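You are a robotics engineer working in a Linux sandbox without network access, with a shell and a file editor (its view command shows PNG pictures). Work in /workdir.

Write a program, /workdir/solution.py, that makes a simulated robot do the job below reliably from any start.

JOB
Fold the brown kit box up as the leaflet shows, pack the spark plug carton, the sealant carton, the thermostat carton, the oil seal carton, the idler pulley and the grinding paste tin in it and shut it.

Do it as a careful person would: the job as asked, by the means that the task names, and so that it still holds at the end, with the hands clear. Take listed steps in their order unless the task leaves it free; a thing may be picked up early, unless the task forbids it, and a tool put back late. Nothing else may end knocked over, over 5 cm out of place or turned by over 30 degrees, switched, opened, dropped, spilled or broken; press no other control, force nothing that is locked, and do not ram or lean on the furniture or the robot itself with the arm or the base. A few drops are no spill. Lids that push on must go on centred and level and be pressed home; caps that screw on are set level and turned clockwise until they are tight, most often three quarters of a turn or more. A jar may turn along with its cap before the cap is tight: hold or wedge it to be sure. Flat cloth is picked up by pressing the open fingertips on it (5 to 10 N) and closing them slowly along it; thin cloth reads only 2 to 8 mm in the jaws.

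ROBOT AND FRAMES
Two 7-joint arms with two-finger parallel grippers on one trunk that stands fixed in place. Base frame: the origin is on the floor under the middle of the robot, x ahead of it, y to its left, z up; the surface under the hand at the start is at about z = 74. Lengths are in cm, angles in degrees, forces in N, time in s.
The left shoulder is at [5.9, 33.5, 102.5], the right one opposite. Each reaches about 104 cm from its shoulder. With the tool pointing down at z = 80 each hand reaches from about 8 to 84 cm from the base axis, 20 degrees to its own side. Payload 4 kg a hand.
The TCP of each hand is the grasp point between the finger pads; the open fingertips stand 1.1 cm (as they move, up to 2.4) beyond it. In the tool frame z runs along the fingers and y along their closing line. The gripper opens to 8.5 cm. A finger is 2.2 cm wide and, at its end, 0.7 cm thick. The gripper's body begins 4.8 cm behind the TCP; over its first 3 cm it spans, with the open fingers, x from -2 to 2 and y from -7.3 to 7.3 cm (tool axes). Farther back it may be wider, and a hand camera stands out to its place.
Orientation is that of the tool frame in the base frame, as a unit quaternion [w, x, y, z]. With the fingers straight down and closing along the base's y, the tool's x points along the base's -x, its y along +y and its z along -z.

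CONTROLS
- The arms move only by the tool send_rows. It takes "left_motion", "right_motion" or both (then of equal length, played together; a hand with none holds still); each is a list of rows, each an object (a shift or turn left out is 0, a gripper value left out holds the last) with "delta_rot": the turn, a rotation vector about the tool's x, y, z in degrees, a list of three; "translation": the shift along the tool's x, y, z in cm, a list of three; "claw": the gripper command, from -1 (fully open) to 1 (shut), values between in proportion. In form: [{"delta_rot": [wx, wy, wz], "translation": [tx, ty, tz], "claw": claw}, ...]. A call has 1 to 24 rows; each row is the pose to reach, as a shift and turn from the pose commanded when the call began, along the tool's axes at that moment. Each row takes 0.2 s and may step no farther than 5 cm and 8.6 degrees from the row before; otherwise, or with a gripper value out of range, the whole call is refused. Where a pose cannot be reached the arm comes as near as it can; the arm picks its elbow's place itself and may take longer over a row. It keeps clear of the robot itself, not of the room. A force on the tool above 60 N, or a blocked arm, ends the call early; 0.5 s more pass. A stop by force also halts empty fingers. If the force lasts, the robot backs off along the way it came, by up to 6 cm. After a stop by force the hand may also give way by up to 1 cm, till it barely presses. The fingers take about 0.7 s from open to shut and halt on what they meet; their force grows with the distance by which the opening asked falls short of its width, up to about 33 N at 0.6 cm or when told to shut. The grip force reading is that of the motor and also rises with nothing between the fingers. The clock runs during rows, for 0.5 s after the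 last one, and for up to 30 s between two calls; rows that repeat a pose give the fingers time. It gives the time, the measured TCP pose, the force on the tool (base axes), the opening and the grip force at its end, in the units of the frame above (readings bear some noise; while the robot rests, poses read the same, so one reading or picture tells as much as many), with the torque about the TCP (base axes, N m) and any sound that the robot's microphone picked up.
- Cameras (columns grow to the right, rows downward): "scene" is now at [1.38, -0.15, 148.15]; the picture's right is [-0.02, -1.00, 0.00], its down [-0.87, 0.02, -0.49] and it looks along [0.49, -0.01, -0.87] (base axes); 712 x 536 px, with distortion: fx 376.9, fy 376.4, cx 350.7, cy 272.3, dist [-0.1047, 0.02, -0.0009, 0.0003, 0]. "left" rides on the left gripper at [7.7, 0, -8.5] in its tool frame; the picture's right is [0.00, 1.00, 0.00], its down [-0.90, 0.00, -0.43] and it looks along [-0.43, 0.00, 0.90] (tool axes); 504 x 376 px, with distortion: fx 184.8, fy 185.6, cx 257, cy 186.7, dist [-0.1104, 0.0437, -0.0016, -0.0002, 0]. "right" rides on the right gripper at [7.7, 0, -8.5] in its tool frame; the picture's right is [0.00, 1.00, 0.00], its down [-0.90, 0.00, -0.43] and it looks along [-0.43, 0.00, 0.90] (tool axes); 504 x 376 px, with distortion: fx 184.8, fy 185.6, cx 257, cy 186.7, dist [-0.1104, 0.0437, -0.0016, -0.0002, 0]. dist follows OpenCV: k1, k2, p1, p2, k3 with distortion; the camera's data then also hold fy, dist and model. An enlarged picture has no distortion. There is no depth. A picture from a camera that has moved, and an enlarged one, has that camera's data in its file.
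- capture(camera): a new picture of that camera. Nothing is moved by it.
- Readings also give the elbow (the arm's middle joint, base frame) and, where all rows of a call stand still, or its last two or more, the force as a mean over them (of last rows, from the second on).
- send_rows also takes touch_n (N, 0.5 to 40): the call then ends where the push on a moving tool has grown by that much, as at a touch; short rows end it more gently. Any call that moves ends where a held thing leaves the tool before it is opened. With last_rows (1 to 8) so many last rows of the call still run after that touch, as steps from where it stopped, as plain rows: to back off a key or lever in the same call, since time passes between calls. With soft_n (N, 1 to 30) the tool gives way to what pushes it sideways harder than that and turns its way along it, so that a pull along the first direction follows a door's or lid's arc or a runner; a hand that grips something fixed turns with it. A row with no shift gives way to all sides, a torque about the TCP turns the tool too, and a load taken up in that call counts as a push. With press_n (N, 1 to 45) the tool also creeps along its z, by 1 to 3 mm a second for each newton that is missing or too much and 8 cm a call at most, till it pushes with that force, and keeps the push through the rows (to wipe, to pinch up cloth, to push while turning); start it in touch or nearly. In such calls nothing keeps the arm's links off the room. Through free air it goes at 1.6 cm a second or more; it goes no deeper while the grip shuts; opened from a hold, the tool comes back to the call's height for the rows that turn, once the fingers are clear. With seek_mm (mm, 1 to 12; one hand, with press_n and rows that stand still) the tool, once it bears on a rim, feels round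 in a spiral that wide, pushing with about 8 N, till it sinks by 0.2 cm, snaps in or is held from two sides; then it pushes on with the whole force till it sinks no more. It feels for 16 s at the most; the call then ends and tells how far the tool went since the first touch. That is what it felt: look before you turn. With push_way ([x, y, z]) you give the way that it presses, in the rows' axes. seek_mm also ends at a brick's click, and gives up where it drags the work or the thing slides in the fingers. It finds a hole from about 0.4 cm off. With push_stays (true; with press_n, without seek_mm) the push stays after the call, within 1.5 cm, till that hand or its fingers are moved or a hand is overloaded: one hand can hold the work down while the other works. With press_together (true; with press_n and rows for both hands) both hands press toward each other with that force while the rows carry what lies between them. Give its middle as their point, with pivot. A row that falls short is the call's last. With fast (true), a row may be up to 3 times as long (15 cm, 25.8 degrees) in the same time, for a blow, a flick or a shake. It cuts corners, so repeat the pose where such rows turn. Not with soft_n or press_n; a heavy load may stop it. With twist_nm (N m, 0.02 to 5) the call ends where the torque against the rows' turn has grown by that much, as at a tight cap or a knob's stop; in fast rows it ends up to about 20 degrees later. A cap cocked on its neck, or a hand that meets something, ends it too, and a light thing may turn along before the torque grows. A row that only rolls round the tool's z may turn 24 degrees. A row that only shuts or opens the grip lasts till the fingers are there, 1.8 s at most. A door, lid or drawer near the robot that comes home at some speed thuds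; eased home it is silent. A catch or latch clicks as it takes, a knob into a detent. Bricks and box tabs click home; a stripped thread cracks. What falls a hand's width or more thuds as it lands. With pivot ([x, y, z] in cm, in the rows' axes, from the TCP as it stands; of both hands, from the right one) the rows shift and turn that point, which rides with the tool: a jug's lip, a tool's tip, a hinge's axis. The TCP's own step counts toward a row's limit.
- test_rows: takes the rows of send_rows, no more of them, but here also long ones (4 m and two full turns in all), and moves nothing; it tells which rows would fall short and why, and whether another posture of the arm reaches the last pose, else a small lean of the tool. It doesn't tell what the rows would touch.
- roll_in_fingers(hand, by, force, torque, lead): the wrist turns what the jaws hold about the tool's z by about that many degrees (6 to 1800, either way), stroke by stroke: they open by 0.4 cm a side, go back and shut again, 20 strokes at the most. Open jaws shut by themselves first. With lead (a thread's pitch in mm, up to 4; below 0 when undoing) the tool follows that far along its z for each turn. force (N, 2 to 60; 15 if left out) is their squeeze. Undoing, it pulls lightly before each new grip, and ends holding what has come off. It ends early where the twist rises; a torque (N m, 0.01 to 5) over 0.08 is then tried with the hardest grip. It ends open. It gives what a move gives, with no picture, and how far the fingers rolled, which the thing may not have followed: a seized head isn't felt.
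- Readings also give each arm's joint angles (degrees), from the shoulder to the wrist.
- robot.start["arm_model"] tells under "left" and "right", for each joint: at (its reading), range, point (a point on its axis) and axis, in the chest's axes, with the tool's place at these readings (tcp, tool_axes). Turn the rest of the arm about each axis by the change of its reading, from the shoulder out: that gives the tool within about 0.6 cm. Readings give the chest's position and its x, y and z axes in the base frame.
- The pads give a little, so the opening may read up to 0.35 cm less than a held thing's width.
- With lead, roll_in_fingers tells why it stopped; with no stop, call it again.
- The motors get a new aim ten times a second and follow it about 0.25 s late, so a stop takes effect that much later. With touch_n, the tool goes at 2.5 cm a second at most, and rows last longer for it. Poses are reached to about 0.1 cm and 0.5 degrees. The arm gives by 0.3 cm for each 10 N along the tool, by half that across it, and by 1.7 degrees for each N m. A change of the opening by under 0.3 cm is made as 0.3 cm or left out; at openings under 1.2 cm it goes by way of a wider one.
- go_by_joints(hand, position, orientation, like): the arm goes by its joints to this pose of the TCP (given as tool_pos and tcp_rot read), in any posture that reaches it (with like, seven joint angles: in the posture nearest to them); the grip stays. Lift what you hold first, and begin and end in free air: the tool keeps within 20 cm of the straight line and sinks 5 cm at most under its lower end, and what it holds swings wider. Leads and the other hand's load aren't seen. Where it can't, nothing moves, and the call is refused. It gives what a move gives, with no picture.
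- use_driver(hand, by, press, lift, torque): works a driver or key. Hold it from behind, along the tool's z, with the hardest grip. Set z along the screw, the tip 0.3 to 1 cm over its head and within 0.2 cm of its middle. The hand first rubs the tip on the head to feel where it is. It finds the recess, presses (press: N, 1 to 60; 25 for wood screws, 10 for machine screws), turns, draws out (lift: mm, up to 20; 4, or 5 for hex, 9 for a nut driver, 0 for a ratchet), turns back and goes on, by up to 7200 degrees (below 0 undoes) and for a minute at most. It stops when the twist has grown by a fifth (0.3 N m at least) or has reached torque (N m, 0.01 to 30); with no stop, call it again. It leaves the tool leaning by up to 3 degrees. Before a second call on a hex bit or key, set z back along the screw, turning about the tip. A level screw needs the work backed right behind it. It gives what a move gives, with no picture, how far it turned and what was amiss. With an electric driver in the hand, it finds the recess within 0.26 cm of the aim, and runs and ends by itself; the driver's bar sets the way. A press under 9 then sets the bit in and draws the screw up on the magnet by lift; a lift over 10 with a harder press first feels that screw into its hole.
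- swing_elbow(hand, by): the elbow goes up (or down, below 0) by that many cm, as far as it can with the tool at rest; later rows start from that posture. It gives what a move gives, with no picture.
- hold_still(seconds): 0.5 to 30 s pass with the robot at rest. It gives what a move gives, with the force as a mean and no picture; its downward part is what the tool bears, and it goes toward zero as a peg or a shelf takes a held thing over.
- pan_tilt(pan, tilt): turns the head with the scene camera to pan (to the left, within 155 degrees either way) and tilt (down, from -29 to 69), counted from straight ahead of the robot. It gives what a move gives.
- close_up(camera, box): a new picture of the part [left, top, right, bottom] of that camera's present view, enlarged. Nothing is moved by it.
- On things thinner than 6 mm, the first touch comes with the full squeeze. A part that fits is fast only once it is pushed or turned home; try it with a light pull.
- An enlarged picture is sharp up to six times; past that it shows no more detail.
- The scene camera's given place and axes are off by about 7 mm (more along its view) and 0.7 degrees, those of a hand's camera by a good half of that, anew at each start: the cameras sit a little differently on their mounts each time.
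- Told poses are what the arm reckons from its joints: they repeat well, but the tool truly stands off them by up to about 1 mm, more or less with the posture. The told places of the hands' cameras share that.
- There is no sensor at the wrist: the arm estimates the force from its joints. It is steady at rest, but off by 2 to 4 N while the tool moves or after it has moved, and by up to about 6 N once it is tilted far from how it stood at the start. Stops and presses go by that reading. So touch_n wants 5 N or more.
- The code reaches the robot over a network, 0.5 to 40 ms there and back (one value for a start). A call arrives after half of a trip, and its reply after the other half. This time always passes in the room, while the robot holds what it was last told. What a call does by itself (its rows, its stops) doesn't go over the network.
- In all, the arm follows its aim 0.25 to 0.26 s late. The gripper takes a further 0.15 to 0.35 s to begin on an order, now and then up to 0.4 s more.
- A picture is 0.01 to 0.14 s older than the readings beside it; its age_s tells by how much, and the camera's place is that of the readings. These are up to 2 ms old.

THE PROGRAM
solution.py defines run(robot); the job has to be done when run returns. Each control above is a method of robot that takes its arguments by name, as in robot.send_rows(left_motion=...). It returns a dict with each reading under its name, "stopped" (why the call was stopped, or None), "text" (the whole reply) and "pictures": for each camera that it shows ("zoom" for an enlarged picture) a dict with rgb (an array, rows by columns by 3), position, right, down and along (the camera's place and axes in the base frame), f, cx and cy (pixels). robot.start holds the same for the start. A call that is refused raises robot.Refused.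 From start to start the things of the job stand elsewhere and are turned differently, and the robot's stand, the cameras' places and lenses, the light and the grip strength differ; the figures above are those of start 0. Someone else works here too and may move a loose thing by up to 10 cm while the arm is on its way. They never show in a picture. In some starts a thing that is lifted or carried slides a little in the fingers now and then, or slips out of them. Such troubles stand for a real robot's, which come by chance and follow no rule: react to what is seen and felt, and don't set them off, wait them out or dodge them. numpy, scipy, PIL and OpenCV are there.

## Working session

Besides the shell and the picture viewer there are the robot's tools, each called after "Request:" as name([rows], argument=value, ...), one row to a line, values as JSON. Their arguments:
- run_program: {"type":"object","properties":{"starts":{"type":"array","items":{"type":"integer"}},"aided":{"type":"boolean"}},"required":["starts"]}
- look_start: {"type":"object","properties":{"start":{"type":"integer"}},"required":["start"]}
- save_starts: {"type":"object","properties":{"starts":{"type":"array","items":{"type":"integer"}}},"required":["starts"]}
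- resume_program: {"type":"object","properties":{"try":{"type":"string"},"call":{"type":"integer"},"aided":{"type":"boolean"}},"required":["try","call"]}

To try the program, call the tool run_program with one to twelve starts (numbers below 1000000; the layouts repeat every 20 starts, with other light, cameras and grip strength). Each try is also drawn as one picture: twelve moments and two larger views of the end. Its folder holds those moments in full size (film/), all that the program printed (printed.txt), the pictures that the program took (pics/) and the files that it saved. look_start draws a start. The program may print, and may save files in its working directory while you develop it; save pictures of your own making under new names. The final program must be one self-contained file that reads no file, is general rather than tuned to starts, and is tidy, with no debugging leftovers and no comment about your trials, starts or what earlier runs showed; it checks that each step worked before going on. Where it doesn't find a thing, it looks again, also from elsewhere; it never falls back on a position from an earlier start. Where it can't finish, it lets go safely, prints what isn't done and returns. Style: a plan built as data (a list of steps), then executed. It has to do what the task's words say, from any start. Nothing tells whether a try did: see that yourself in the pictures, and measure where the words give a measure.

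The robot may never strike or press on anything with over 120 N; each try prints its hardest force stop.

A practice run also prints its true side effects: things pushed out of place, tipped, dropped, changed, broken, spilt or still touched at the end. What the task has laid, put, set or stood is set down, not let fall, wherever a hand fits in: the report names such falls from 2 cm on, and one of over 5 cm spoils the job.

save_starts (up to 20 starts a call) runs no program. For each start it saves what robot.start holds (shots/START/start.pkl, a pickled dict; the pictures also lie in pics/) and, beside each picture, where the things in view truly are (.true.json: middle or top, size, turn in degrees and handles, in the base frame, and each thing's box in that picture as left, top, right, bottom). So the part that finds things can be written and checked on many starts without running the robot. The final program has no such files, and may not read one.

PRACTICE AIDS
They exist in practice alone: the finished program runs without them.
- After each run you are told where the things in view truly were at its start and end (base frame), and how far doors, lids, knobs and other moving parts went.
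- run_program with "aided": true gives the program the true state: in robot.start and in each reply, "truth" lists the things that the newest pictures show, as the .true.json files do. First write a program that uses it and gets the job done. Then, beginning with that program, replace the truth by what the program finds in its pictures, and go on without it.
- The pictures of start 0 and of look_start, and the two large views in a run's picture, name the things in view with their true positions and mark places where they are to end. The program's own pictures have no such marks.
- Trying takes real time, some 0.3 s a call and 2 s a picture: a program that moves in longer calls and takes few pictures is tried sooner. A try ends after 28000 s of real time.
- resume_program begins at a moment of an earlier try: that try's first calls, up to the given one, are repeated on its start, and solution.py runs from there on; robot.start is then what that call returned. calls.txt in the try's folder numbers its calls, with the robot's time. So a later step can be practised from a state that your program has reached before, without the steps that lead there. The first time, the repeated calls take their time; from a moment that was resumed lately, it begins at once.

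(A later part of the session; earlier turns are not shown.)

```bash
cd /workdir && sed -n 140,300p src/f_fold.py; for r in 342 344; do sed -n '/^#29/,$p' runs/111_start$r/log.txt | cut -c1-170 | head -40; done
```

```text
    check_grip(work, 'right', 'inner wall')
    work.move({'right': [grip(a, 0.2 * a, SHUT) for a in (6, 14, 24, 36, 48, 60, 72, 84, 84, 84, 84, 84)]})
    work.angles.update({'front wall': 50, 'wall top': 45, 'inner wall': 45})
    work.loose.update(('front wall', 'wall top', 'inner wall'))
    work.arms.clicks = 0
    away = [grip(84, 17, 4)] * 3 + [grip(70, 14, 4, 5), grip(60, 10, 4, 7.5), at(0, -18.5, 12, upright(X), 4)]
    work.move({'right': away + [straddle(-19, 6, 5, 58), straddle(-17, 3.5, 5, 58)]})


def latch_front_wall(work):
    """Roll the inner wall over the ears, then press on the top and squeeze till its tabs click in."""
    def pinch(width, z=1.5):
        return at(4.5, -8.3 + max(width, 0.93) / 2, z, upright(X), width)

    def press(z, y=-7.9):
        return at(-6.5, y, z, upright(Y, unit(vec(-0.5, 1, 0)), 32))

    work.move({'right': [straddle(-12, 3.7, 5, 58), straddle(-10, 4.3, 5, 58)]
               + [straddle(-8.3, 4.5, width, 58) for width in (5, 4.5, 4, 3.5, 3.2, 3.2)]})
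    work.move({'right': [straddle(-8.3, *key) for key in (
        (4.3, 2.8, 45), (4.0, 2.4, 30), (3.6, 2.1, 15), (3.0, 2.1, 0), (2.0, 2.1, 0), (1.5, 2.1, 0))]})
    work.move({'left': [holding('left', spot, z) for spot, z in (((0, 3.5), 1), ((-2, 4), 8), ((-6.5, 4), 8))]})
    work.arms.settle('left')
    work.move({'left': [press(z) for z in (8.5, 7, 6.2, 5.0, 4.2, 3.5, 3.5)]})
    for _ in range(6):
        work.move({'right': [pinch(1.5)] * 3 + [pinch(SHUT)] * 5})
        work.move({'right': [pinch(1.5)] * 4})
        if work.arms.clicks >= 2:
            break
    work.move({'left': [press(8), press(9, 4)]})
    work.move({'right': [pinch(2.4)] * 3 + [pinch(4, 3), pinch(4, 8)]})


def close_front(work):
    if work.angles.get('front wall', 0) < 30:
        raise_front_wall(work)
    else:
        take_places(work, 'right', straddle(-17, 3.5, 5, 58), (0, 3.5))
    latch_front_wall(work)
    work.confirm('front wall', 90, 9, {'wall top': 85, 'inner wall': 95})
    if work.arms.clicks < 2:
        raise Trouble('the tabs have not clicked in')


def on_lid(back, lid, along, inward, x=0.0):
    """A point by its distance along the lid from the hinge, and off the lid's inner face."""
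    return vec(x, 8.16 + 5.32 * cos(back) + along * cos(back + lid) - inward * sin(back + lid),
               0.15 + 5.32 * sin(back) + along * sin(back + lid) + inward * cos(back + lid))


def fold_back_wall(work):
    """Swing the back wall upright by the flap's edge, then lay the lid back for its wings to be folded.

    A light pull keeps the lid's own hinge straight.
    """
    def grip(angle, width=SHUT, lean=42, back=0.0):
        axes = leaning(min(lean, 90 - angle))
        return tip_at(on_lid(angle, 0, 15.25 + min(0.3, angle / 40), 0) - 2 * axes[:, 2] + back * Y, axes, width)

    pose, clear = beside('flap', -X), grip(15, 3.2)
    lift_edge(work, 'left', pose, 4.35, (0, 16.5))
    work.move({'left': [pose(5.2, 3.5), pose(6.5, 4)]})
    work.angles['flap'] = 19
    work.loose.update(LID)
    take_places(work, 'left', grip(0, 3.2, 30, 3.5), (2, 1.5), lean=18)
    work.move({'left': [grip(0, 3.2, back=back) for back in (2, 1, 0)] + [grip(0)] * 4})
    check_grip(work, 'left', 'flap')
    work.move({'left': [grip(a) for a in (3, *range(8, 93, 7), 92)]})
    work.move({'left': [grip(a) for a in np.linspace(85, 0, 13)] + [grip(0)] * 11})
    work.move({'left': [grip(8), grip(15)] + [clear] * 3 + [clear.shifted(-5 * clear.axes[:, 2])]})
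    work.angles['back wall'] = work.confirm('back wall', 15, 9)
    work.loose.add('back wall')


def fold_wing(work, side):
    name = 'near wing' if side < 0 else 'far wing'
    crease(work, 'left', name, 4.5, 170, (-4 * side, 21.5))
    work.confirm(name, 93, 11)


def fold_flap(work):
    crease(work, 'left', 'flap', 4.35, 115, (0, 16.5), camera=-X)
    work.angles['flap'] = work.confirm('flap', 64, 25)


def steady(z, y=-7.35):
    """The right hand over the front wall's top, which it presses to keep the tray in place."""
    return at(0, y, z, leaning(-55, 1))


def raise_lid(work, least=7.5):
    """A lid that lies too low for the fingers to get under it is swung up by a wing till its crease sets."""
    def grip(angle, width=SHUT, inward=1.9):
        axes = turn(vec(0, cos(angle), sin(angle)), 4) @ turn(-X, 25 - 0.62 * angle) @ upright(Y)
        return tip_at(on_lid(angle, 0, 8.5, inward, -10.3 + 0.06 * inward), axes, width)

    def measure(rest, slack):
        work.angles['back wall'] = work.confirm('back wall', rest, slack)
        work.loose.add('back wall')
        return work.angles['back wall']

    low = least if work.angles.get('lid') else measure(10, 90)
    if low >= least:
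        return
    work.travel({'left': grip(low, 3, 6.5).placed(work.box), 'right': steady(9).placed(work.box)})
    work.look()
    work.move({'left': [grip(low, 3, 6.5), grip(low, 3)] + [grip(low)] * 4,
               'right': [steady(z) for z in (9, 7, 6, 5.1)]})
    check_grip(work, 'left', 'wing')
    work.move({'left': [grip(a) for a in np.linspace(low + 3, 78, 12)] + [grip(78)] * 12})
    work.move({'left': [grip(78, 3)] * 3 + [grip(72, 3, 5), grip(66, 3, 9), at(-10, 12, 26, upright(Y)),
                                            at(0, 34, 22, upright(Y))]})
    measure(27, 19.5)


def check_shut(work):
    """Card must cover the tray, and none may stand up beyond the far wall's top as the head sees it."""
    view = work.close_view()
    over, beyond = (np.mean(view.read(view.pixels(work.box.world(points)), view.card) > 0.5)
                    for points in (level_grid(5.6, 8, 6, 0.25), level_grid(5.6, 0.5, 6, 0.25) + 12.3 * X))
    if over < 0.85 or beyond > 0.15:
        raise Trouble('the lid stands open')


def shut_lid(work):
    """The left hand swings the lid over and presses it home; the right one tucks the flap in."""
    def push(back, lid, along=11):
        return tip_at(on_lid(back, lid, along, -0.5), leaning(50 - 0.3 * lid))

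    def tuck(lid, flap, along=2.3):
        point = on_lid(90, lid, 15.25 + along * cos(flap) + 0.15 * sin(flap), along * sin(flap) - 0.15 * cos(flap))
        return tip_at(point + vec(0, -0.38, -0.54), leaning(-55, 1))

    work.travel({'left': at(0, 34, 10, leaning(45)).placed(work.box), 'right': steady(9).placed(work.box)})
    work.look()
    work.loose.update(LID)
    work.move({'left': [at(0, 33, 4, leaning(45)), at(0, 31, 0.8, leaning(48))],
               'right': [steady(z) for z in (9, 7, 6, 5.3)]})
    if work.angles.get('lid'):
        # Once its own hinge is creased the lid is pushed at its root, or the wings would jam on the ears.
        work.move({'left': [push(a, 45, 0.8) for a in range(36, 93, 8)] + [push(92, 50, d) for d in (0.8, 3, 7, 11)]})
    else:
        work.move({'left': [at(0, y, 0.8, leaning(48)) for y in (29, 27.3)]}, touch_n=12)
        work.move({'left': [push(a, 0, 13.3) for a in range(8, 45, 6)]})
        work.move({'left': [push(52, 0, 12)] + [push(a, 0) for a in (60, 68, 76, 84, 90)]
                   + [push(90, a) for a in (10, 20, 30, 36, 42, 48)]})
    work.angles.update({'back wall': 50, 'lid': 49})
    work.move({'right': [steady(7, -9), steady(7, -14), steady(11.5, -14)]})
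    work.move({'left': [push(90, a) for a in (56, 64, 69, 69)]})
    work.move({'right': [tuck(69, 20, 3), tuck(69, 50, 3)] + [tuck(69, a) for a in (70, 90, 105, 115, 115)]})
    work.move({'left': [push(90, a) for a in (72, 75, 78, 80, 80)],
               'right': [tuck(a, 115) for a in (71, 73, 75, 77, 77)]})
    work.move({'right': [tuck(77, 115).shifted(vec(0, -2, 0.3)), steady(9, -15)]})
    work.move({'left': [push(90, a) for a in (84, 88, 91)] + [push(90, 93)] * 15})
    work.move({'left': [push(90, 93).shifted(Z * z) for z in (0.5, 1, 2, 4, 8)]})
    work.stand_aside(*HANDS)
    check_shut(work)
    work.angles['back wall'] = 89
    work.loose.clear()
    work.confirm('lid', 92, 6, {'flap': 87})
#29 see that the lid can be got under call 475 t=883
    look 157 agree 0.54 moved [-0.07  0.17  1.34] err [0.07 0.33 2.19]
    hinge 157 back wall true 4.1 seen 6.5 | FW=90 wt=82 iw=97 flap=67 nwing=91 fwing=92
    look 159 agree 0.80 moved [ 0.03 -0.11 -0.51] err [0.1  0.23 1.58]
    look 162 agree 0.59 moved [-0.08  0.03  0.24] err [0.22 0.16 0.35]
    hinge 162 back wall true 12.2 seen 11.0 | FW=90 wt=82 iw=97 lid=-2 flap=67 nwing=91 nfe=90 fwing=92
#30 shut the lid call 490 t=906
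    look 164 agree 0.86 moved [-0.01 -0.01  0.07] err [0.21 0.15 0.49]
!! shut the lid: the lid stands open
    look 166 agree 1.00 moved [-0.   -0.01 -0.2 ] err [0.11 0.14 0.27]
!! shut the lid: the lid stands open
    look 168 agree 1.00 moved [0. 0. 0.] err [0.11 0.15 0.23]
!! shut the lid: the lid stands open
    look 170 agree 1.00 moved [0.01 0.   0.01] err [0.12 0.15 0.24]
!! shut the lid: the lid stands open
    look 172 agree 1.00 moved [0.   0.   0.01] err [0.12 0.15 0.25]
!! shut the lid: the lid stands open
    look 174 agree 1.00 moved [ 0.01  0.   -0.01] err [0.13 0.15 0.24]
!! shut the lid: the lid stands open
!! Not done: shut the lid
#29 see that the lid can be got under call 554 t=1056
    look 189 agree 0.60 moved [-0.   -0.01 -0.04] err [-0.04 -0.2  -0.06]
    hinge 189 back wall true -0.0 seen 0.5 | FW=90 wt=81 iw=98 flap=65 nwing=98 nfe=90 fwing=91
    look 191 agree 0.94 moved [-0.    0.04  0.08] err [-0.04 -0.17  0.02]
    look 192 agree 0.61 moved [-0.14 -0.1   1.21] err [-0.09 -0.26 -0.38]
    hinge 192 back wall true -0.0 seen 20.0 | FW=90 wt=81 iw=98 flap=65 nwing=86 nfe=90 fwing=91
#30 shut the lid call 567 t=1080
    look 194 agree 0.87 moved [ 0.02 -0.   -0.17] err [-0.07 -0.27 -0.51]
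!! shut the lid: the lid stands open
    look 196 agree 0.93 moved [-0.02 -0.    0.11] err [-0.09 -0.27 -0.42]
!! shut the lid: the lid stands open
    look 198 agree 0.93 moved [ 0.02 -0.    0.01] err [-0.07 -0.27 -0.41]
!! shut the lid: the lid stands open
    look 200 agree 0.93 moved [-0.01  0.   -0.03] err [-0.08 -0.27 -0.44]
!! shut the lid: the lid stands open
    look 202 agree 0.93 moved [0.01 0.01 0.03] err [-0.07 -0.26 -0.41]
!! shut the lid: the lid stands open
    look 204 agree 0.93 moved [ 0.   -0.01  0.  ] err [-0.06 -0.27 -0.41]
!! shut the lid: the lid stands open
!! Not done: shut the lid
```

View /workdir/runs/111_start342/film.png

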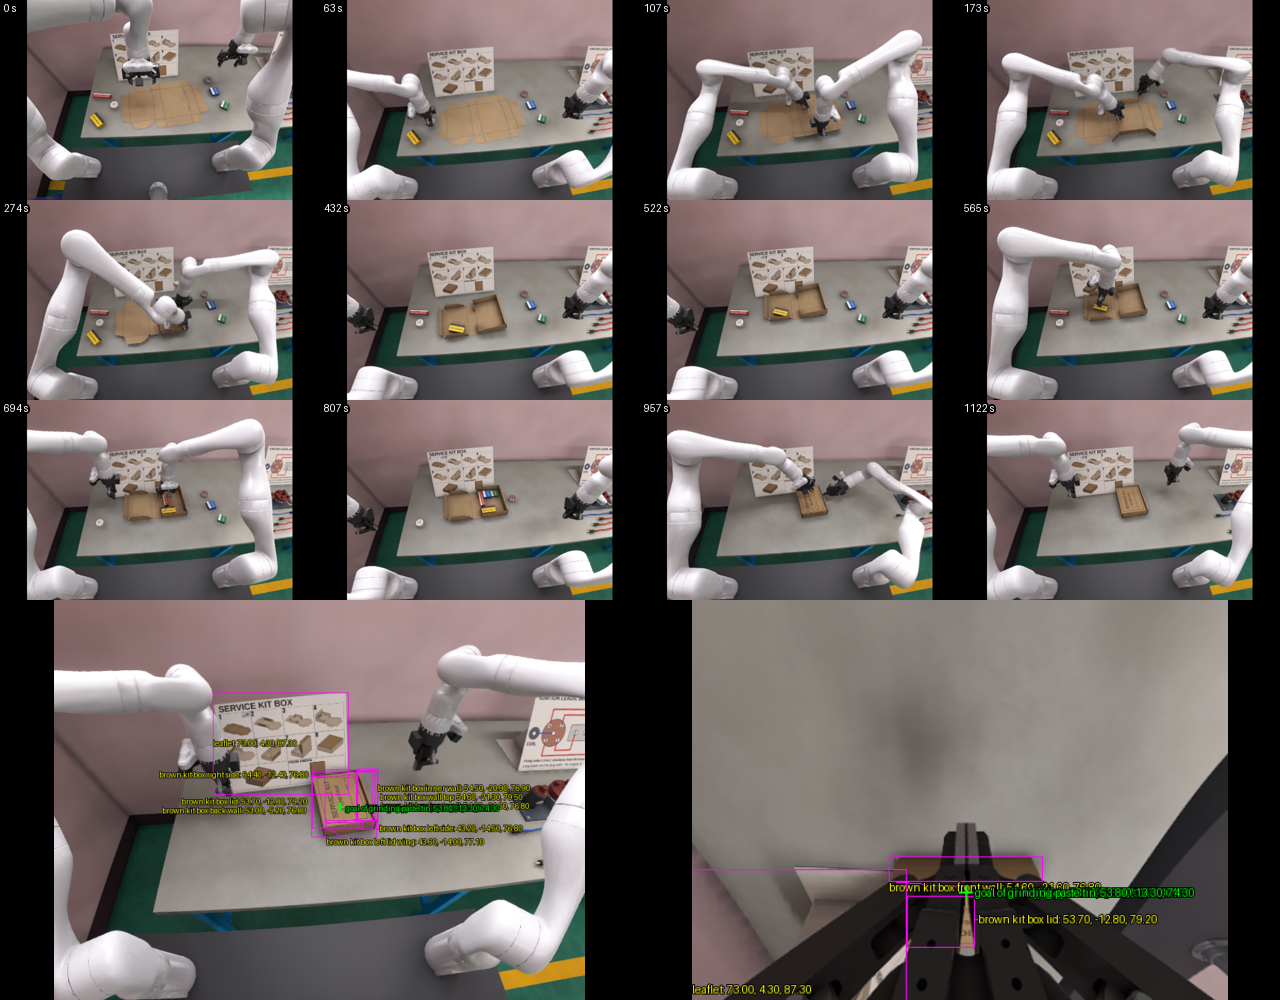

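```bash
cd /workdir && for r in 342 344; do echo == $r; sed -n '/^#19/,/^#21/p' runs/111_start$r/log.txt | sed -E 's/ (FW|wt|iw|nw|fw|nfe|ffe|nbe|fbe)=[-0-9]+//g' | grep -v "held" | cut -c1-150 | head -75; done
```

```text
== 342
#19 pack the spark plug carton call 188 t=409
    part 55 spark p True score 0.83 at [31.9 34. ] err [-0.1  0.1  0. ] z1.2 tilt 0
    look 56 agree 0.98 moved [ 0.01 -0.    0.03] err [0.17 0.02 0.2 ]
    INJECT spark plug carton [-5.73 21.63 13.09]
    look 58 agree 0.60 moved [ 0.65 -0.15  0.62] err [0.62 0.27 0.76]
    part 59 spark p True score 0.78 at [35.9  9.2] err [-0.1  0.1  0. ] z1.5 tilt 0
    part 60 spark p True score 0.74 at [35.8  9.2] err [-0.2  0.1  1. ] z1.5 tilt 0
    DRAW spark plug carton [4. 0. 0.]
    208 446s bw=10 flap=67 nwing=91 fwing=92 |l tip[-6.3 20.3  2.6] F[-1.  0. -0.] w0.00 stopped in row 8 (left hand): the force on the tool changed b
    look 64 agree 0.57 moved [ 3.9  -0.07  2.33] err [0.72 0.39 3.28]
    part 65 spark p True score 0.79 at [39.8  9. ] err [-0.1  0.1  0. ] z1.5 tilt 0
    part 66 spark p True score 0.74 at [39.8  9.3] err [-0.1  0.4  0. ] z1.5 tilt 0
    DRAW spark plug carton [ 3.46 -2.    0.  ]
    221 468s bw=10 flap=67 nwing=91 fwing=92 |l tip[-5.3 20.8  2.6] F[-2.  1.  0.] w0.00 stopped in row 8 (left hand): the force on the tool changed b
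    look 70 agree 0.55 moved [ 3.34 -2.27 -3.48] err [0.96 0.22 0.7 ]
    part 71 spark p True score 0.79 at [43.1  7. ] err [-0.2  0.1  1. ] z1.5 tilt 0
    part 72 spark p True score 0.73 at [43.1  6.9] err [-0.2 -0.   2. ] z1.5 tilt 0
    grip [0.  0.  0.  3.5 4.8 3.6]
!! pack the spark plug carton: the fingers hold 0.0 cm, which is not the spark plug carton
    look 76 agree 0.57 moved [-0.01  0.01 -0.02] err [0.95 0.23 0.69]
    part 77 spark p True score 0.79 at [43.2  7. ] err [-0.1  0.1  0. ] z1.5 tilt 0
    part 78 spark p True score 0.73 at [43.1  7.1] err [-0.2  0.2  0. ] z1.5 tilt 0
    DRAW spark plug carton [4. 0. 0.]
    251 515s bw=10 flap=67 nwing=91 fwing=92 |l tip[-6.5 20.5  2.6] F[-2.  0.  1.] w0.00 stopped in row 8 (left hand): the force on the tool changed b
    look 82 agree 0.55 moved [ 3.19 -0.32 -1.19] err [1.04 0.2  0.6 ]
    part 83 spark p True score 0.80 at [47.   6.8] err [-0.   0.1  0. ] z1.5 tilt 0
    part 84 spark p True score 0.73 at [46.9  6.8] err [-0.1  0.1  1. ] z1.5 tilt 0
    DRAW spark plug carton [4. 0. 0.]
    264 537s bw=10 flap=67 nwing=91 fwing=92 |l tip[-6.5 20.3  2.6] F[-2.  0.  1.] w0.00 stopped in row 8 (left hand): the force on the tool changed b
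    look 88 agree 0.54 moved [-0.   -0.   -0.01] err [1.04 0.2  0.59]
    part 89 spark p True score 0.81 at [50.8  6.7] err [-0.  0.  0.] z1.5 tilt 0
    part 90 spark p True score 0.77 at [50.8  7. ] err [-0.   0.3  0. ] z1.5 tilt 0
    part 91 spark p True score 0.80 at [50.8  6.7] err [-0.  0.  0.] z1.5 tilt 0
    look 94 agree 0.59 moved [-0.04 -0.    0.  ] err [1.  0.2 0.6]
    look 95 agree 0.91 moved [-0.86 -0.26 -0.06] err [0.14 0.14 0.56]
    part 96 spark p True score 0.77 at [-3.1  1.3] err [0.1 0.2 0.5] z1.5 tilt 0
    look 97 agree 0.97 moved [ 0.    0.   -0.01] err [0.14 0.14 0.56]
    part 98 spark p True score 0.71 at [-6.2  3.2] err [0.  0.2 1.5] z1.5 tilt 0
    joint margin (6, 'l4') force 12.08
#20 pack the sealant carton call 299 t=600
    part 99 sealant True score 0.84 at [48.7 34. ] err [-0.   0.1  0. ] z1.1 tilt 0
    look 100 agree 0.89 moved [ 0.   -0.   -0.03] err [0.14 0.14 0.53]
    INJECT sealant carton [ 0.31 20.58 13.09]
    look 102 agree 0.89 moved [-0.01 -0.01  0.01] err [0.14 0.13 0.53]
    part 103 sealant True score 0.74 at [54.   7.3] err [-0.   0.1  1. ] z1.4 tilt 0
    part 104 sealant True score 0.80 at [53.9  7.3] err [-0.1  0.1  1. ] z1.4 tilt 0
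    grip [0.  0.  0.  0.  1.6 3.6]
    323 650s bw=3 flap=67 nwing=91 fwing=92 |l tip[-0.1 44.4  1.3] F[-1.  0. -0.] w2.79 stopped in row 8 (left hand): the force on the tool changed by
    look 106 agree 0.89 moved [-0.   -0.   -0.01] err [0.13 0.13 0.52]
    part 107 sealant True score 0.78 at [51.  30.9] err [0.  0.1 1. ] z1.1 tilt 0
    part 108 sealant True score 0.86 at [50.9 31. ] err [-0.1  0.2  1. ] z1.1 tilt 0
    part 109 sealant True score 0.84 at [51.  30.9] err [0.  0.1 1. ] z1.1 tilt 0
    look 110 agree 0.89 moved [0.01 0.   0.02] err [0.14 0.13 0.52]
    look 111 agree 0.93 moved [-0.    0.    0.02] err [0.14 0.13 0.57]
    part 112 sealant True score 0.75 at [3.6 3.5] err [0.2 0.2 0.4] z1.4 tilt 0
    look 113 agree 0.96 moved [-0.    0.   -0.02] err [0.14 0.13 0.56]
    part 114 sealant True score 0.69 at [3.3 6.1] err [0.1 0.2 0. ] z1.4 tilt 0
#21 pack the thermostat carton call 353 t=707
== 344
#19 pack the spark plug carton call 192 t=429
    part 54 spark p True score 0.81 at [41.3 30.6] err [ 0.1 -0.  -1. ] z1.2 tilt 0
    look 55 agree 0.98 moved [-0.02 -0.03  0.04] err [ 0.02 -0.21 -0.14]
    INJECT spark plug carton [-7.18 20.79 13.03]
    look 59 agree 0.56 moved [0.7  0.22 0.63] err [0.71 0.22 0.2 ]
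    part 60 spark p True score 0.76 at [45.4  9.7] err [ 0.  -0.2  0. ] z1.5 tilt 0
    part 61 spark p True score 0.71 at [45.3  9.9] err [-0.1 -0.   1. ] z1.5 tilt 0
    DRAW spark plug carton [4. 0. 0.]
    214 466s bw=11 flap=66 nwing=79 fwing=92 |l tip[-6.9 19.8  2.6] F[-0.  1.  2.] w0.00 stopped in row 7 (left hand): the force on the tool changed b
    look 65 agree 0.55 moved [ 3.75 -0.27 -0.4 ] err [ 0.67  0.15 -0.2 ]
    part 66 spark p True score 0.76 at [49.2  9.5] err [ 0.  -0.2  1. ] z1.5 tilt 0
    part 67 spark p True score 0.73 at [50.5  9.9] err [1.3 0.2 1. ] z1.5 tilt 0
    DRAW spark plug carton [ 3.46 -2.    0.  ]
    227 488s bw=10 flap=66 nwing=79 fwing=92 |l tip[-5.5 19.9  2.7] F[ 1. -0.  2.] w0.00 stopped in row 8 (left hand): the force on the tool changed b
    look 71 agree 0.55 moved [ 3.52 -2.16 -0.37] err [ 0.88  0.09 -0.21]
    part 72 spark p True score 0.78 at [52.7  7.5] err [ 0.  -0.1  0. ] z1.5 tilt 0
    part 73 spark p True score 0.73 at [53.9  7.8] err [1.2 0.2 0. ] z1.5 tilt 0
    grip [ 0.   0.   0.  -1.8  1.   1.2]
    241 510s bw=11 flap=66 nwing=79 fwing=92 |l tip[-5.  18.3  2.7] F[0. 1. 1.] w5.85 stopped in row 4 (left hand): the force on the tool changed by a
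!! pack the spark plug carton: the fingers hold 0.0 cm, which is not the spark plug carton
    look 77 agree 0.54 moved [ 0.45  0.02 -0.07] err [ 0.93  0.01 -0.28]
    part 78 spark p True score 0.77 at [53.1  7.5] err [-0.  -0.2  0. ] z1.5 tilt 0
    part 79 spark p True score 0.73 at [54.2  7.8] err [1.1 0.1 0. ] z1.5 tilt 0
    DRAW spark plug carton [4. 0. 0.]
    258 537s bw=10 flap=66 nwing=79 fwing=92 |l tip[-5.9 20.   2.6] F[ 0. -0. -0.] w0.00 stopped in row 7 (left hand): the force on the tool changed b
    look 83 agree 0.43 moved [ 3.83 -0.08  1.75] err [0.96 0.13 2.19]
    part 84 spark p True score 0.77 at [57.   7.3] err [-0.  -0.2  0. ] z1.5 tilt 0
    part 85 spark p True score 0.73 at [58.2  7.7] err [1.2 0.2 0. ] z1.5 tilt 0
    DRAW spark plug carton [ 3.46 -2.    0.  ]
    271 560s bw=10 flap=66 nwing=79 fwing=91 |l tip[-5.2 20.   2.6] F[1. 1. 1.] w0.00 stopped in row 7 (left hand): the force on the tool changed by a
    look 89 agree 0.40 moved [ 3.31 -2.   -0.25] err [0.97 0.13 1.94]
    part 90 spark p True score 0.76 at [60.5  5.4] err [ 0.1 -0.2  0. ] z1.5 tilt 0
    part 91 spark p True score 0.73 at [61.6  5.8] err [1.2 0.2 0. ] z1.5 tilt 0
    part 92 spark p True score 0.64 at [61.5  5.9] err [1.1 0.3 0. ] z1.5 tilt 0
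    look 95 agree 0.42 moved [-0.04  0.   -0.11] err [0.92 0.13 1.83]
    289 591s bw=10 flap=66 nwing=79 fwing=91 |l tip[-4.5 18.4  2.4] F[1. 1. 2.] w6.00 stopped in row 4 (left hand): the force on the tool changed by a
!! pack the spark plug carton: stopped in row 4 (left hand): the force on the tool changed by as much as was asked; the commanded pose now lies on the
    look 99 agree 0.41 moved [-0.05 -0.01  0.11] err [0.87 0.12 1.93]
    part 100 spark p True score 0.76 at [60.5  5.4] err [ 0.1 -0.2  0. ] z1.5 tilt 0
    part 101 spark p True score 0.73 at [61.6  5.7] err [1.2 0.1 0. ] z1.5 tilt 0
    DRAW spark plug carton [ 3.46 -2.    0.  ]
    304 618s bw=10 flap=66 nwing=79 fwing=91 |l tip[-5.1 20.1  2.6] F[1. 0. 1.] w0.00 stopped in row 7 (left hand): the force on the tool changed by a
    look 105 agree 0.50 moved [ 2.47 -2.03 -6.95] err [ 1.75  0.09 -0.14]
    part 106 spark p True score 0.77 at [63.9  3.4] err [ 0.  -0.2  0. ] z1.5 tilt 0
    part 107 spark p True score 0.74 at [65.1  4.1] err [1.2 0.5 0. ] z1.5 tilt 0
    DRAW spark plug carton [4. 0. 0.]
    317 641s bw=16 flap=66 nwing=79 fwing=91 |l tip[-6.6 19.8  2.6] F[1. 0. 1.] w0.00 stopped in row 8 (left hand): the force on the tool changed by a
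    look 111 agree 0.49 moved [ 0.34 -0.03 -0.01] err [ 2.09  0.06 -0.15]
    part 112 spark p True score 0.82 at [68.1  3.4] err [ 0.  -0.2  0. ] z1.5 tilt 0
    part 113 spark p True score 0.76 at [68.2  3.7] err [0.1 0.1 0. ] z1.5 tilt 0
    grip [180.    0.    0.    0.    1.    3.6]
    look 117 agree 0.50 moved [-0.11  0.01  0.03] err [ 1.97  0.07 -0.12]
    part 118 spark p True score 0.83 at [58.2 31.8] err [ 0.1 -0.1  0. ] z1.2 tilt 0
    part 119 spark p True score 0.84 at [58.2 32. ] err [ 0.1 -0.   0. ] z1.2 tilt 0
    part 120 spark p True score 0.82 at [58.2 31.8] err [ 0.1 -0.1  0. ] z1.2 tilt 0
    look 123 agree 0.49 moved [ 0.08 -0.   -0.03] err [ 2.05  0.06 -0.03]
    look 126 agree 0.93 moved [-4.04 -0.6  -5.72] err [ 0.01 -0.23 -0.45]
    part 127 spark p True score 0.83 at [-0.4  2. ] err [-0.1 -0.1 -0. ] z1.5 tilt 0
    look 128 agree 0.94 moved [-0.    0.01  0.03] err [ 0.01 -0.22 -0.42]
    part 129 spark p True score 0.60 at [-6.5  3.3] err [-0.1  0.  -0.8] z1.5 tilt 0
#20 pack the sealant carton call 370 t=734
    part 130 sealant True score 0.82 at [68.  24.9] err [ 0.2 -0.   0. ] z1.1 tilt 0
    look 131 agree 0.94 moved [-0.01  0.    0.04] err [ 0.   -0.22 -0.48]
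    INJECT sealant carton [-3.35 23.44 13.03]
    look 133 agree 0.95 moved [-0.01 -0.02 -0.16] err [-0.01 -0.24 -0.24]
    part 134 sealant True score 0.81 at [68.8  5.6] err [ 0.1 -0.2  0. ] z1.4 tilt 0
    part 135 sealant True score 0.78 at [68.7  5.9] err [0.  0.1 0. ] z1.4 tilt 0
    grip [180.    0.    0.    0.    1.6   3.6]
    394 788s bw=3 flap=65 nwing=79 fwing=91 |l tip[ 1.7 38.8  1.3] F[-1. -0.  1.] w2.80 stopped in row 8 (left hand): the force on the tool changed by
    look 137 agree 0.95 moved [ 0.   -0.01  0.01] err [-0.01 -0.26 -0.23]
    part 138 sealant True score 0.81 at [75.  20.8] err [-0.1 -0.2  0. ] z1.1 tilt 0
    part 139 sealant True score 0.84 at [75.1 20.9] err [ 0.  -0.1  0. ] z1.1 tilt 0
    part 140 sealant True score 0.81 at [75.2 20.9] err [ 0.1 -0.1  0. ] z1.1 tilt 0
    look 141 agree 0.95 moved [-0.01 -0.   -0.01] err [-0.02 -0.26 -0.14]
    look 142 agree 0.94 moved [ 0.01 -0.   -0.08] err [-0.01 -0.26 -0.37]
```

```bash
cd /workdir && for f in runs/10[2-5]_*/log.txt; do awk -v f=$f '/^#/{s=$0} /look/{ if (match($0,/moved \[[^]]*\]/)) { t=substr($0,RSTART+7,RLENGTH-8); n=split(t,a," "); if (s ~ /pack/ && (a[1]*a[1]+a[2]*a[2]>1.5)) print f, substr(s,1,28), t } }' $f; done; echo; grep -c "w0.00 stopped" runs/10[3-5]_*/log.txt; for r in 341 343 345 346; do echo == $r; grep -A3 DRAW runs/111_start$r/log.txt | sed -E 's/ (FW|wt|iw|nw|fw|nfe|ffe|nbe|fbe)=[-0-9]+//g' | cut -c1-130; done
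```

```text
runs/103_start329/log.txt #20 pack the sealant carton   6.75 10.28 -0.81
runs/104_start324/log.txt #19 pack the spark plug cart  1.47 -0.64 -0.38
runs/104_start326/log.txt #19 pack the spark plug cart  6.43 -0.39  6.79
runs/105_start324/log.txt #19 pack the spark plug cart  2.9  -0.35 -2.46
runs/105_start324/log.txt #19 pack the spark plug cart  2.79 -0.23 -1.31
runs/105_start329/log.txt #19 pack the spark plug cart  2.31 -0.39 -3.  
runs/105_start329/log.txt #19 pack the spark plug cart  0.57 -1.92 -6.02
runs/105_start331/log.txt #19 pack the spark plug cart  0.91 -1.91 -4.85
runs/105_start331/log.txt #19 pack the spark plug cart  1.37 -1.73 -4.33

runs/103_start322/log.txt:1
runs/103_start323/log.txt:0
runs/103_start324/log.txt:2
runs/103_start325/log.txt:2
runs/103_start326/log.txt:1
runs/103_start327/log.txt:0
runs/103_start328/log.txt:0
runs/103_start329/log.txt:0
runs/104_start322/log.txt:0
runs/104_start324/log.txt:3
runs/104_start325/log.txt:2
runs/104_start326/log.txt:0
runs/104_start327/log.txt:0
runs/104_start329/log.txt:1
runs/105_start324/log.txt:4
runs/105_start326/log.txt:1
runs/105_start329/log.txt:4
runs/105_start330/log.txt:1
runs/105_start331/log.txt:2
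runs/105_start332/log.txt:1
== 341
== 343
    DRAW spark plug carton [4. 0. 0.]
    look 57 agree 0.99 moved [-0.   -0.   -0.02] err [-0.08 -0.03 -0.2 ]
    part 58 spark p True score 0.83 at [66.7 13.2] err [0.  0.1 0. ] z1.2 tilt 0
    part 59 spark p True score 0.82 at [66.7 13.3] err [-0.   0.2  0. ] z1.2 tilt 0
--
    DRAW sealant carton [-3.46  2.    0.  ]
    279 586s flap=64 nwing=89 fwing=90 |l tip[ 2.9 19.3  2.4] F[-0.  0.  1.] w0.00 stopped in row 8 (left hand): the force on the 
    look 85 agree 0.99 moved [ 0.   -0.01 -0.01] err [-0.07 -0.04  0.11]
    part 86 sealant True score 0.79 at [47.6 11.7] err [-0.1 -0.1  0. ] z1.4 tilt 0
== 345
    DRAW sealant carton [-3.46 -2.    0.  ]
    288 635s flap=64 nwing=92 fwing=92 |l tip[ 5.4 20.1  2.5] F[1. 1. 0.] w0.00 stopped in row 8 (left hand): the force on the too
    look 91 agree 1.00 moved [-0.   -0.    0.03] err [-0.05 -0.15 -0.35]
    part 92 sealant True score 0.77 at [55.4  4.3] err [ 0.  -0.3  0. ] z1.4 tilt 0
--
    DRAW idler pulley [-0. -4.  0.]
    look 123 agree 0.99 moved [-0.    0.   -0.02] err [-0.07 -0.13 -0.3 ]
    part 124 idler p True score 0.64 at [ 58.  -28.9] err [-0.  -0.1  0. ] z1.2 tilt 0
    part 125 idler p True score 0.66 at [ 57.9 -28.9] err [-0.1 -0.1  0. ] z1.2 tilt 0
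== 346
    DRAW idler pulley [-0. -4.  0.]
    look 97 agree 0.99 moved [-0.    0.01 -0.03] err [ 0.   -0.07  0.22]
    part 98 idler p True score 0.62 at [ 61.7 -32.9] err [ 0.  -0.1  0. ] z1.2 tilt 0
    part 99 idler p True score 0.64 at [ 61.8 -32.8] err [0.1 0.  0. ] z1.2 tilt 0
```

```bash
cd /workdir && sed -n 1,250p src/b_eyes.py
```

```text
# ---------------------------------------------------------------- pictures

GLARE = np.log(255 + 6)


class View:
    """A picture with its camera. The mount's error is a turn and a shift in the camera's axes."""

    def __init__(self, picture, camera, mount, table=None):
        self.picture, self.camera, self.mount = picture, camera, mount
        self.tones = np.log(np.asarray(picture['rgb'], np.float32) + 6)
        self.axes = np.array([picture['right'], picture['down'], picture['along']], float).T
        self.size = vec(*self.tones.shape[1::-1])
        self.hidden = np.zeros(self.tones.shape[:2], np.uint8)
        self.table = table_tone(self) if table is None else table

    @cached_property
    def card(self):
        """About 1 where the picture shows brown card, about 0 elsewhere."""
        tones = cv2.GaussianBlur(self.tones, (0, 0), 0.7)
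        clipped = np.sum(tones[..., :2] > GLARE - 0.04, -1)
        tones -= self.table
        lack_of_blue = 1.8 * clipped * (tones[..., 1] - tones[..., 2])
        warm = np.where(clipped, np.maximum(warmth(tones), lack_of_blue), warmth(tones))
        brown = (warmth(tones) < 0.95) & (np.abs(greenness(tones) - 0.02) < 0.14)
        return (np.clip(warm / 0.35, -0.2, 1.4) * brown).astype(np.float32)

    def paint(self, mask, points):
        """Fill in, on a mask, the convex body that these points span."""
        points = points[(points - self.eye()) @ self.axes[:, 2] > 1]
        if len(points) > 2:
            pixels = np.clip(self.pixels(points), -3000, 3000).round().astype(np.int32)
            cv2.fillConvexPoly(mask, cv2.convexHull(pixels), 1)

    def eye(self):
        return np.asarray(self.picture['position']) + self.axes @ self.mount[3:]

    def pixels(self, points, mount=None):
        c, mount = self.picture, self.mount if mount is None else mount
        p = (points - np.asarray(c['position'])) @ self.axes - mount[3:]
        p = p @ Rotation.from_rotvec(np.radians(mount[:3])).as_matrix()
        depth = np.maximum(p[..., 2], 1e-3)
        x, y = np.clip(p[..., 0] / depth, -3, 3), np.clip(p[..., 1] / depth, -3, 3)
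        if c.get('dist') is not None:
            k1, k2, p1, p2, k3 = c['dist']
            r = x * x + y * y
            gain = 1 + r * (k1 + r * (k2 + r * k3))
            x, y = (x * gain + 2 * p1 * x * y + p2 * (r + 2 * x * x),
                    y * gain + p1 * (r + 2 * y * y) + 2 * p2 * x * y)
        return np.stack([c['f'] * x + c['cx'], c.get('fy', c['f']) * y + c['cy']], -1) - 0.5

    def scale(self, points):
        """Pixels to a cm at these points."""
        return self.picture['f'] / np.linalg.norm(points - self.eye(), axis=-1)

    def shows(self, pixels):
        return np.all((pixels > 2) & (pixels < self.size - 3), -1)

    def read(self, pixels, image=None):
        image, pixels = self.tones if image is None else image, pixels.astype(np.float32)
        return cv2.remap(image, pixels[..., 0], pixels[..., 1], cv2.INTER_LINEAR, borderMode=cv2.BORDER_REPLICATE)

    def plan(self, place, height, half_x, half_y, step):
        """A level plane seen from above, in tones against the table's: rows run along x, columns along y."""
        points = place.world(level_grid(height, half_x, half_y, step))
        return self.read(self.pixels(points)) - self.table, points


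def level_grid(height, half_x, half_y, step):
    xs, ys = (np.arange(-round(h / step), round(h / step) + 1) * step for h in (half_x, half_y))
    return np.stack(np.broadcast_arrays(xs[:, None], ys[None], height), -1)


def warmth(tones):
    return tones[..., 0] - tones[..., 2]


def greenness(tones):
    return tones[..., 1] - (tones[..., 0] + tones[..., 2]) / 2


def neutral(tones):
    """Grey, white or card: lit, and neither green nor purple."""
    return (np.abs(greenness(tones)) < 0.09) & (tones[..., 1] > -0.8)


def table_tone(view):
    """The bare table's tones in a picture that shows much of it."""
    tones = view.read(view.pixels(Place(55, -5, 0).world(level_grid(0, 28, 45, 0.5))))
    lit = (tones[..., 1] > np.percentile(tones[..., 1], 70) - 0.7) & (tones.max(-1) < GLARE - 0.02)
    tones = tones[lit & (np.abs(greenness(tones)) < 0.2)]
    cool = np.abs(warmth(tones) - np.percentile(warmth(tones), 25)) < 0.07
    return np.median(tones[cool], 0)


Rim = namedtuple('Rim', 'points normals names')


def silhouette(view, place, angles, step=0.6):
    """Points of the box's outline in this view (box frame), with outward normals (pixels)."""
    mask = view.hidden.copy()
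    points, normals, names = [], [], []
    for name, panel in PANELS.items():
        flat, out = along_outline(panel.outline, step)
        faces = np.array([folded(name, flat, angles, z) for z in (0, CARD)])
        seen = view.pixels(place.world(faces))
        corners = np.array([folded(name, panel.outline, angles, z) for z in (0, CARD)])
        view.paint(mask, place.world(np.concatenate([*faces, *corners])))
        beside = [view.pixels(place.world(folded(name, flat + 0.1 * way, angles, 0))) - seen[0]
                  for way in (out[:, ::-1] * [1, -1], out)]
        normal = unit(beside[0][:, ::-1] * [1, -1])
        normal *= np.sign(np.sum(normal * beside[1], 1) + 1e-9)[:, None]
        outer = np.argmax(np.sum(seen * normal, -1), 0)
        points.append(faces[outer, np.arange(len(flat))])
        normals.append(normal)
        names += [name] * len(flat)
    points, normals, names = np.concatenate(points), np.concatenate(normals), np.array(names)
    world = place.world(points)
    pixels, scale = view.pixels(world), view.scale(world)[:, None]
    probes = np.array([pixels + normals * np.maximum(d * scale, 2) for d in (0.2, 0.45, 0.8)])
    keep = ~view.read(probes, mask).any(0) & view.shows(probes).all(0) & (view.read(pixels[None], view.hidden)[0] == 0)
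    return Rim(points[keep], normals[keep], names[keep])


def find_rim(view, place, rim, reach):
    """Where card ends within reach of each outline point: the points found, and their pixels."""
    world = place.world(rim.points)
    pixels, limit = view.pixels(world), reach * view.scale(world)[:, None] + 1
    offsets = np.arange(-2 * int(limit.max()) - 10, 2 * int(limit.max()) + 11) / 2
    lines = pixels[:, None] + rim.normals[:, None] * offsets[:, None]
    across = rim.normals[:, None, ::-1] * [1, -1]
    profile = np.mean([view.read(lines + across * d, view.card) for d in range(-2, 3)], 0)
    windows = np.lib.stride_tricks.sliding_window_view(profile, 21, 1)
    fall = windows[..., :10].mean(-1) - windows[..., 11:].mean(-1)
    off = np.abs(offsets[10:-10]) / limit
    best = np.argmax(np.where(off <= 1, fall - 0.2 * off, -1), 1)
    window = windows[np.arange(len(best)), best]
    inner, outer = window[:, :4].mean(1), window[:, -4:].mean(1)
    good = (inner > 0.7) & (outer < 0.3)
    share = (window[:, 4:-4].mean(1) - outer) / np.maximum(inner - outer, 0.1)
    found = pixels + rim.normals * (offsets[best + 10] + 6.5 * (share - 0.5) + 0.35)[:, None]
    return Rim(*(part[good] for part in rim)), found[good]


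def rim_errors(view, place, rim, found, mount=None):
    world = place.world(rim.points)
    return np.sum((view.pixels(world, mount) - found) * rim.normals, 1) / view.scale(world)


def search_box(view, guess, angles, span, turn_span):
    """The place round a guess where the box's outline best parts card from no card."""
    rim = silhouette(view, guess, angles, 1.2)
    world = guess.world(rim.points)
    soft = cv2.GaussianBlur(view.card, (0, 0), 0.5 * float(view.scale(world).mean()))
    out = rim.normals * view.scale(world)[:, None]
    moves = level_grid(0, span, span, 1.0).reshape(-1, 1, 3)
    best = (-np.inf, guess)
    for change in np.arange(-turn_span, turn_span + 0.1, 3.0):
        pixels = view.pixels(guess._replace(yaw=guess.yaw + change).world(rim.points) + moves)
        scores = np.mean(view.read(pixels - out, soft) - view.read(pixels + out, soft), 1)
        dx, dy, _ = moves[np.argmax(scores), 0]
        best = max(best, (scores.max(), Place(guess.x + dx, guess.y + dy, guess.yaw + change)))
    return best[1]


def fit_box(view, place, angles, loose=(), reaches=(1.6, 0.7, 0.35)):
    """Fit the box's outline to a view. Gives the place and the share of the outline that agrees."""
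    for reach in reaches:
        rim = silhouette(view, place, angles)
        firm = ~np.isin(rim.names, list(loose))
        if firm.sum() < 15:
            return place, 0.0
        seen, found = find_rim(view, place, Rim(*(part[firm] for part in rim)), reach)
        if len(found) < 15:
            return place, 0.0
        start = vec(*place)
        fit = least_squares(
            lambda p: np.r_[rim_errors(view, Place(*p), seen, found), (p - start) * [0.05, 0.05, 0.02]],
            start, loss='cauchy', f_scale=reach / 4)
        place = Place(*fit.x)
    return place, np.sum(np.abs(fit.fun[:-3]) < 0.2) / firm.sum()


def hinge_angle(views, place, before, after, name):
    """The angle at which the edges of a panel, and of those that hang on it, best match the views'.

    The other hinges are as after the fold once this one is half way there, else as before it. Seen
    edge on, a panel tells little, so angles near the expected one have a small head start.
    """
    def outline(panel, angle):
        angles = {**(after if angle > after[name] / 2 else before), name: angle}
        return place.world(folded(panel, along_outline(PANELS[panel].outline, 0.4)[0], angles))

    moving = [name]
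    for other, panel in PANELS.items():
        moving += [other] * (panel.parent in moving)
    trials = np.arange(-70, 181, 1.5)
    edges = np.array([np.concatenate([outline(panel, angle) for panel in moving]) for angle in trials])
    scores = 0.06 * np.exp(-((trials - after[name]) / 20) ** 2)
    for view in views:
        fixed = view.hidden.copy()
        for other in set(PANELS) - set(moving):
            cv2.polylines(fixed, [view.pixels(outline(other, 0)).round().astype(np.int32)], True, 1, 5)
        layers = cv2.GaussianBlur(np.dstack([view.tones.mean(-1), 0.4 * view.card]), (0, 0), 0.8)
        slope = np.sqrt(sum(np.sum(g * g, -1) for g in np.gradient(layers, axis=(0, 1))))
        evidence = cv2.GaussianBlur(np.clip(cv2.dilate(slope, np.ones((3, 3))) / 0.06, 0, 1), (0, 0), 1.2)
        evidence[fixed > 0] = 0.5
        pixels = view.pixels(edges)
        scores += np.where(view.shows(pixels), view.read(pixels, evidence), 0.5).mean(1) / len(views)
    return float(trials[np.argmax(scores)])


def calibrate(views, place):
    """Place of the flat blank and mount errors of the cameras that best explain all the views.

    Also gives the share of the outline that agrees in the worst view.
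    """
    cameras = sorted({view.camera for view in views})
    spread = np.concatenate([[0.7] * 6 if camera == 'scene' else [0.4] * 6 for camera in cameras])
    places = [fit_box(view, place, {}, reaches=(2.5, 1.2, 0.6))[0] for view in views]
    state = np.r_[place, np.zeros(len(spread))]
    for reach in (0.7, 0.35, 0.25):
        rims = [find_rim(v, p, silhouette(v, p, {}), reach) for v, p in zip(views, places)]

        def errors(p):
            mounts = dict(zip(cameras, p[3:].reshape(-1, 6)))
            return np.concatenate([rim_errors(v, Place(*p[:3]), *rim, mounts[v.camera])
                                   for v, rim in zip(views, rims)] + [0.15 * p[3:] / spread])

        state = least_squares(errors, state, loss='soft_l1', f_scale=reach / 3).x
        places = [Place(*state[:3])] * len(views)
        mounts = dict(zip(cameras, state[3:].reshape(-1, 6)))
        for view in views:
            view.mount = mounts[view.camera]
    agreement = [np.sum(np.abs(rim_errors(v, places[0], *rim)) < 0.15) / len(silhouette(v, places[0], {}).points)
                 for v, rim in zip(views, rims)]
    return places[0], mounts, min(agreement)


def contrasts(tones, step, by_hue):
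    """How hue and brightness differ from those round about. Hue finds a part, brightness shapes it."""
    grey = tones.mean(-1, keepdims=True)
    hue = tones - grey
    if not by_hue:
        hue /= np.maximum(np.linalg.norm(hue, axis=-1, keepdims=True) / 0.5, 1)
    tones = (hue + (0.3 if by_hue else 0.6) * grey).astype(np.float32)
    return tones - cv2.GaussianBlur(tones, (0, 0), 1.8 / step)
```

```bash
cd /workdir && cat dev/show.py; python3 dev/show.py runs/111_start344 /tmp/a.png 59 89 111 123 126 196
```

```text
# show.py run_dir out.png k1 k2 ... : montage of saved views
import sys,pickle,cv2,numpy as np
d=sys.argv[1]; ims=[]
for k in sys.argv[3:]:
    dd=d
    if ':' in k: dd,k=k.split(':'); dd='runs/'+dd
    v=pickle.load(open(f'{dd}/view{int(k):03}.pkl','rb'))
    im=cv2.imdecode(v['png'],1)[...,::-1].copy()
    s=min(660/im.shape[1],500/im.shape[0]); im=cv2.resize(im,None,fx=s,fy=s,interpolation=cv2.INTER_AREA)
    c=np.zeros((500,660,3),np.uint8); c[:im.shape[0],:im.shape[1]]=im[:500,:660]
    cv2.putText(c,f"{k} {v['camera']} {v['step']}",(5,15),0,0.5,(0,255,255),1); ims.append(c)
n=3 if len(ims)>4 else 2
while len(ims)%n: ims.append(np.zeros_like(ims[0]))
cv2.imwrite(sys.argv[2],np.vstack([np.hstack(ims[i:i+n]) for i in range(0,len(ims),n)]))
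```

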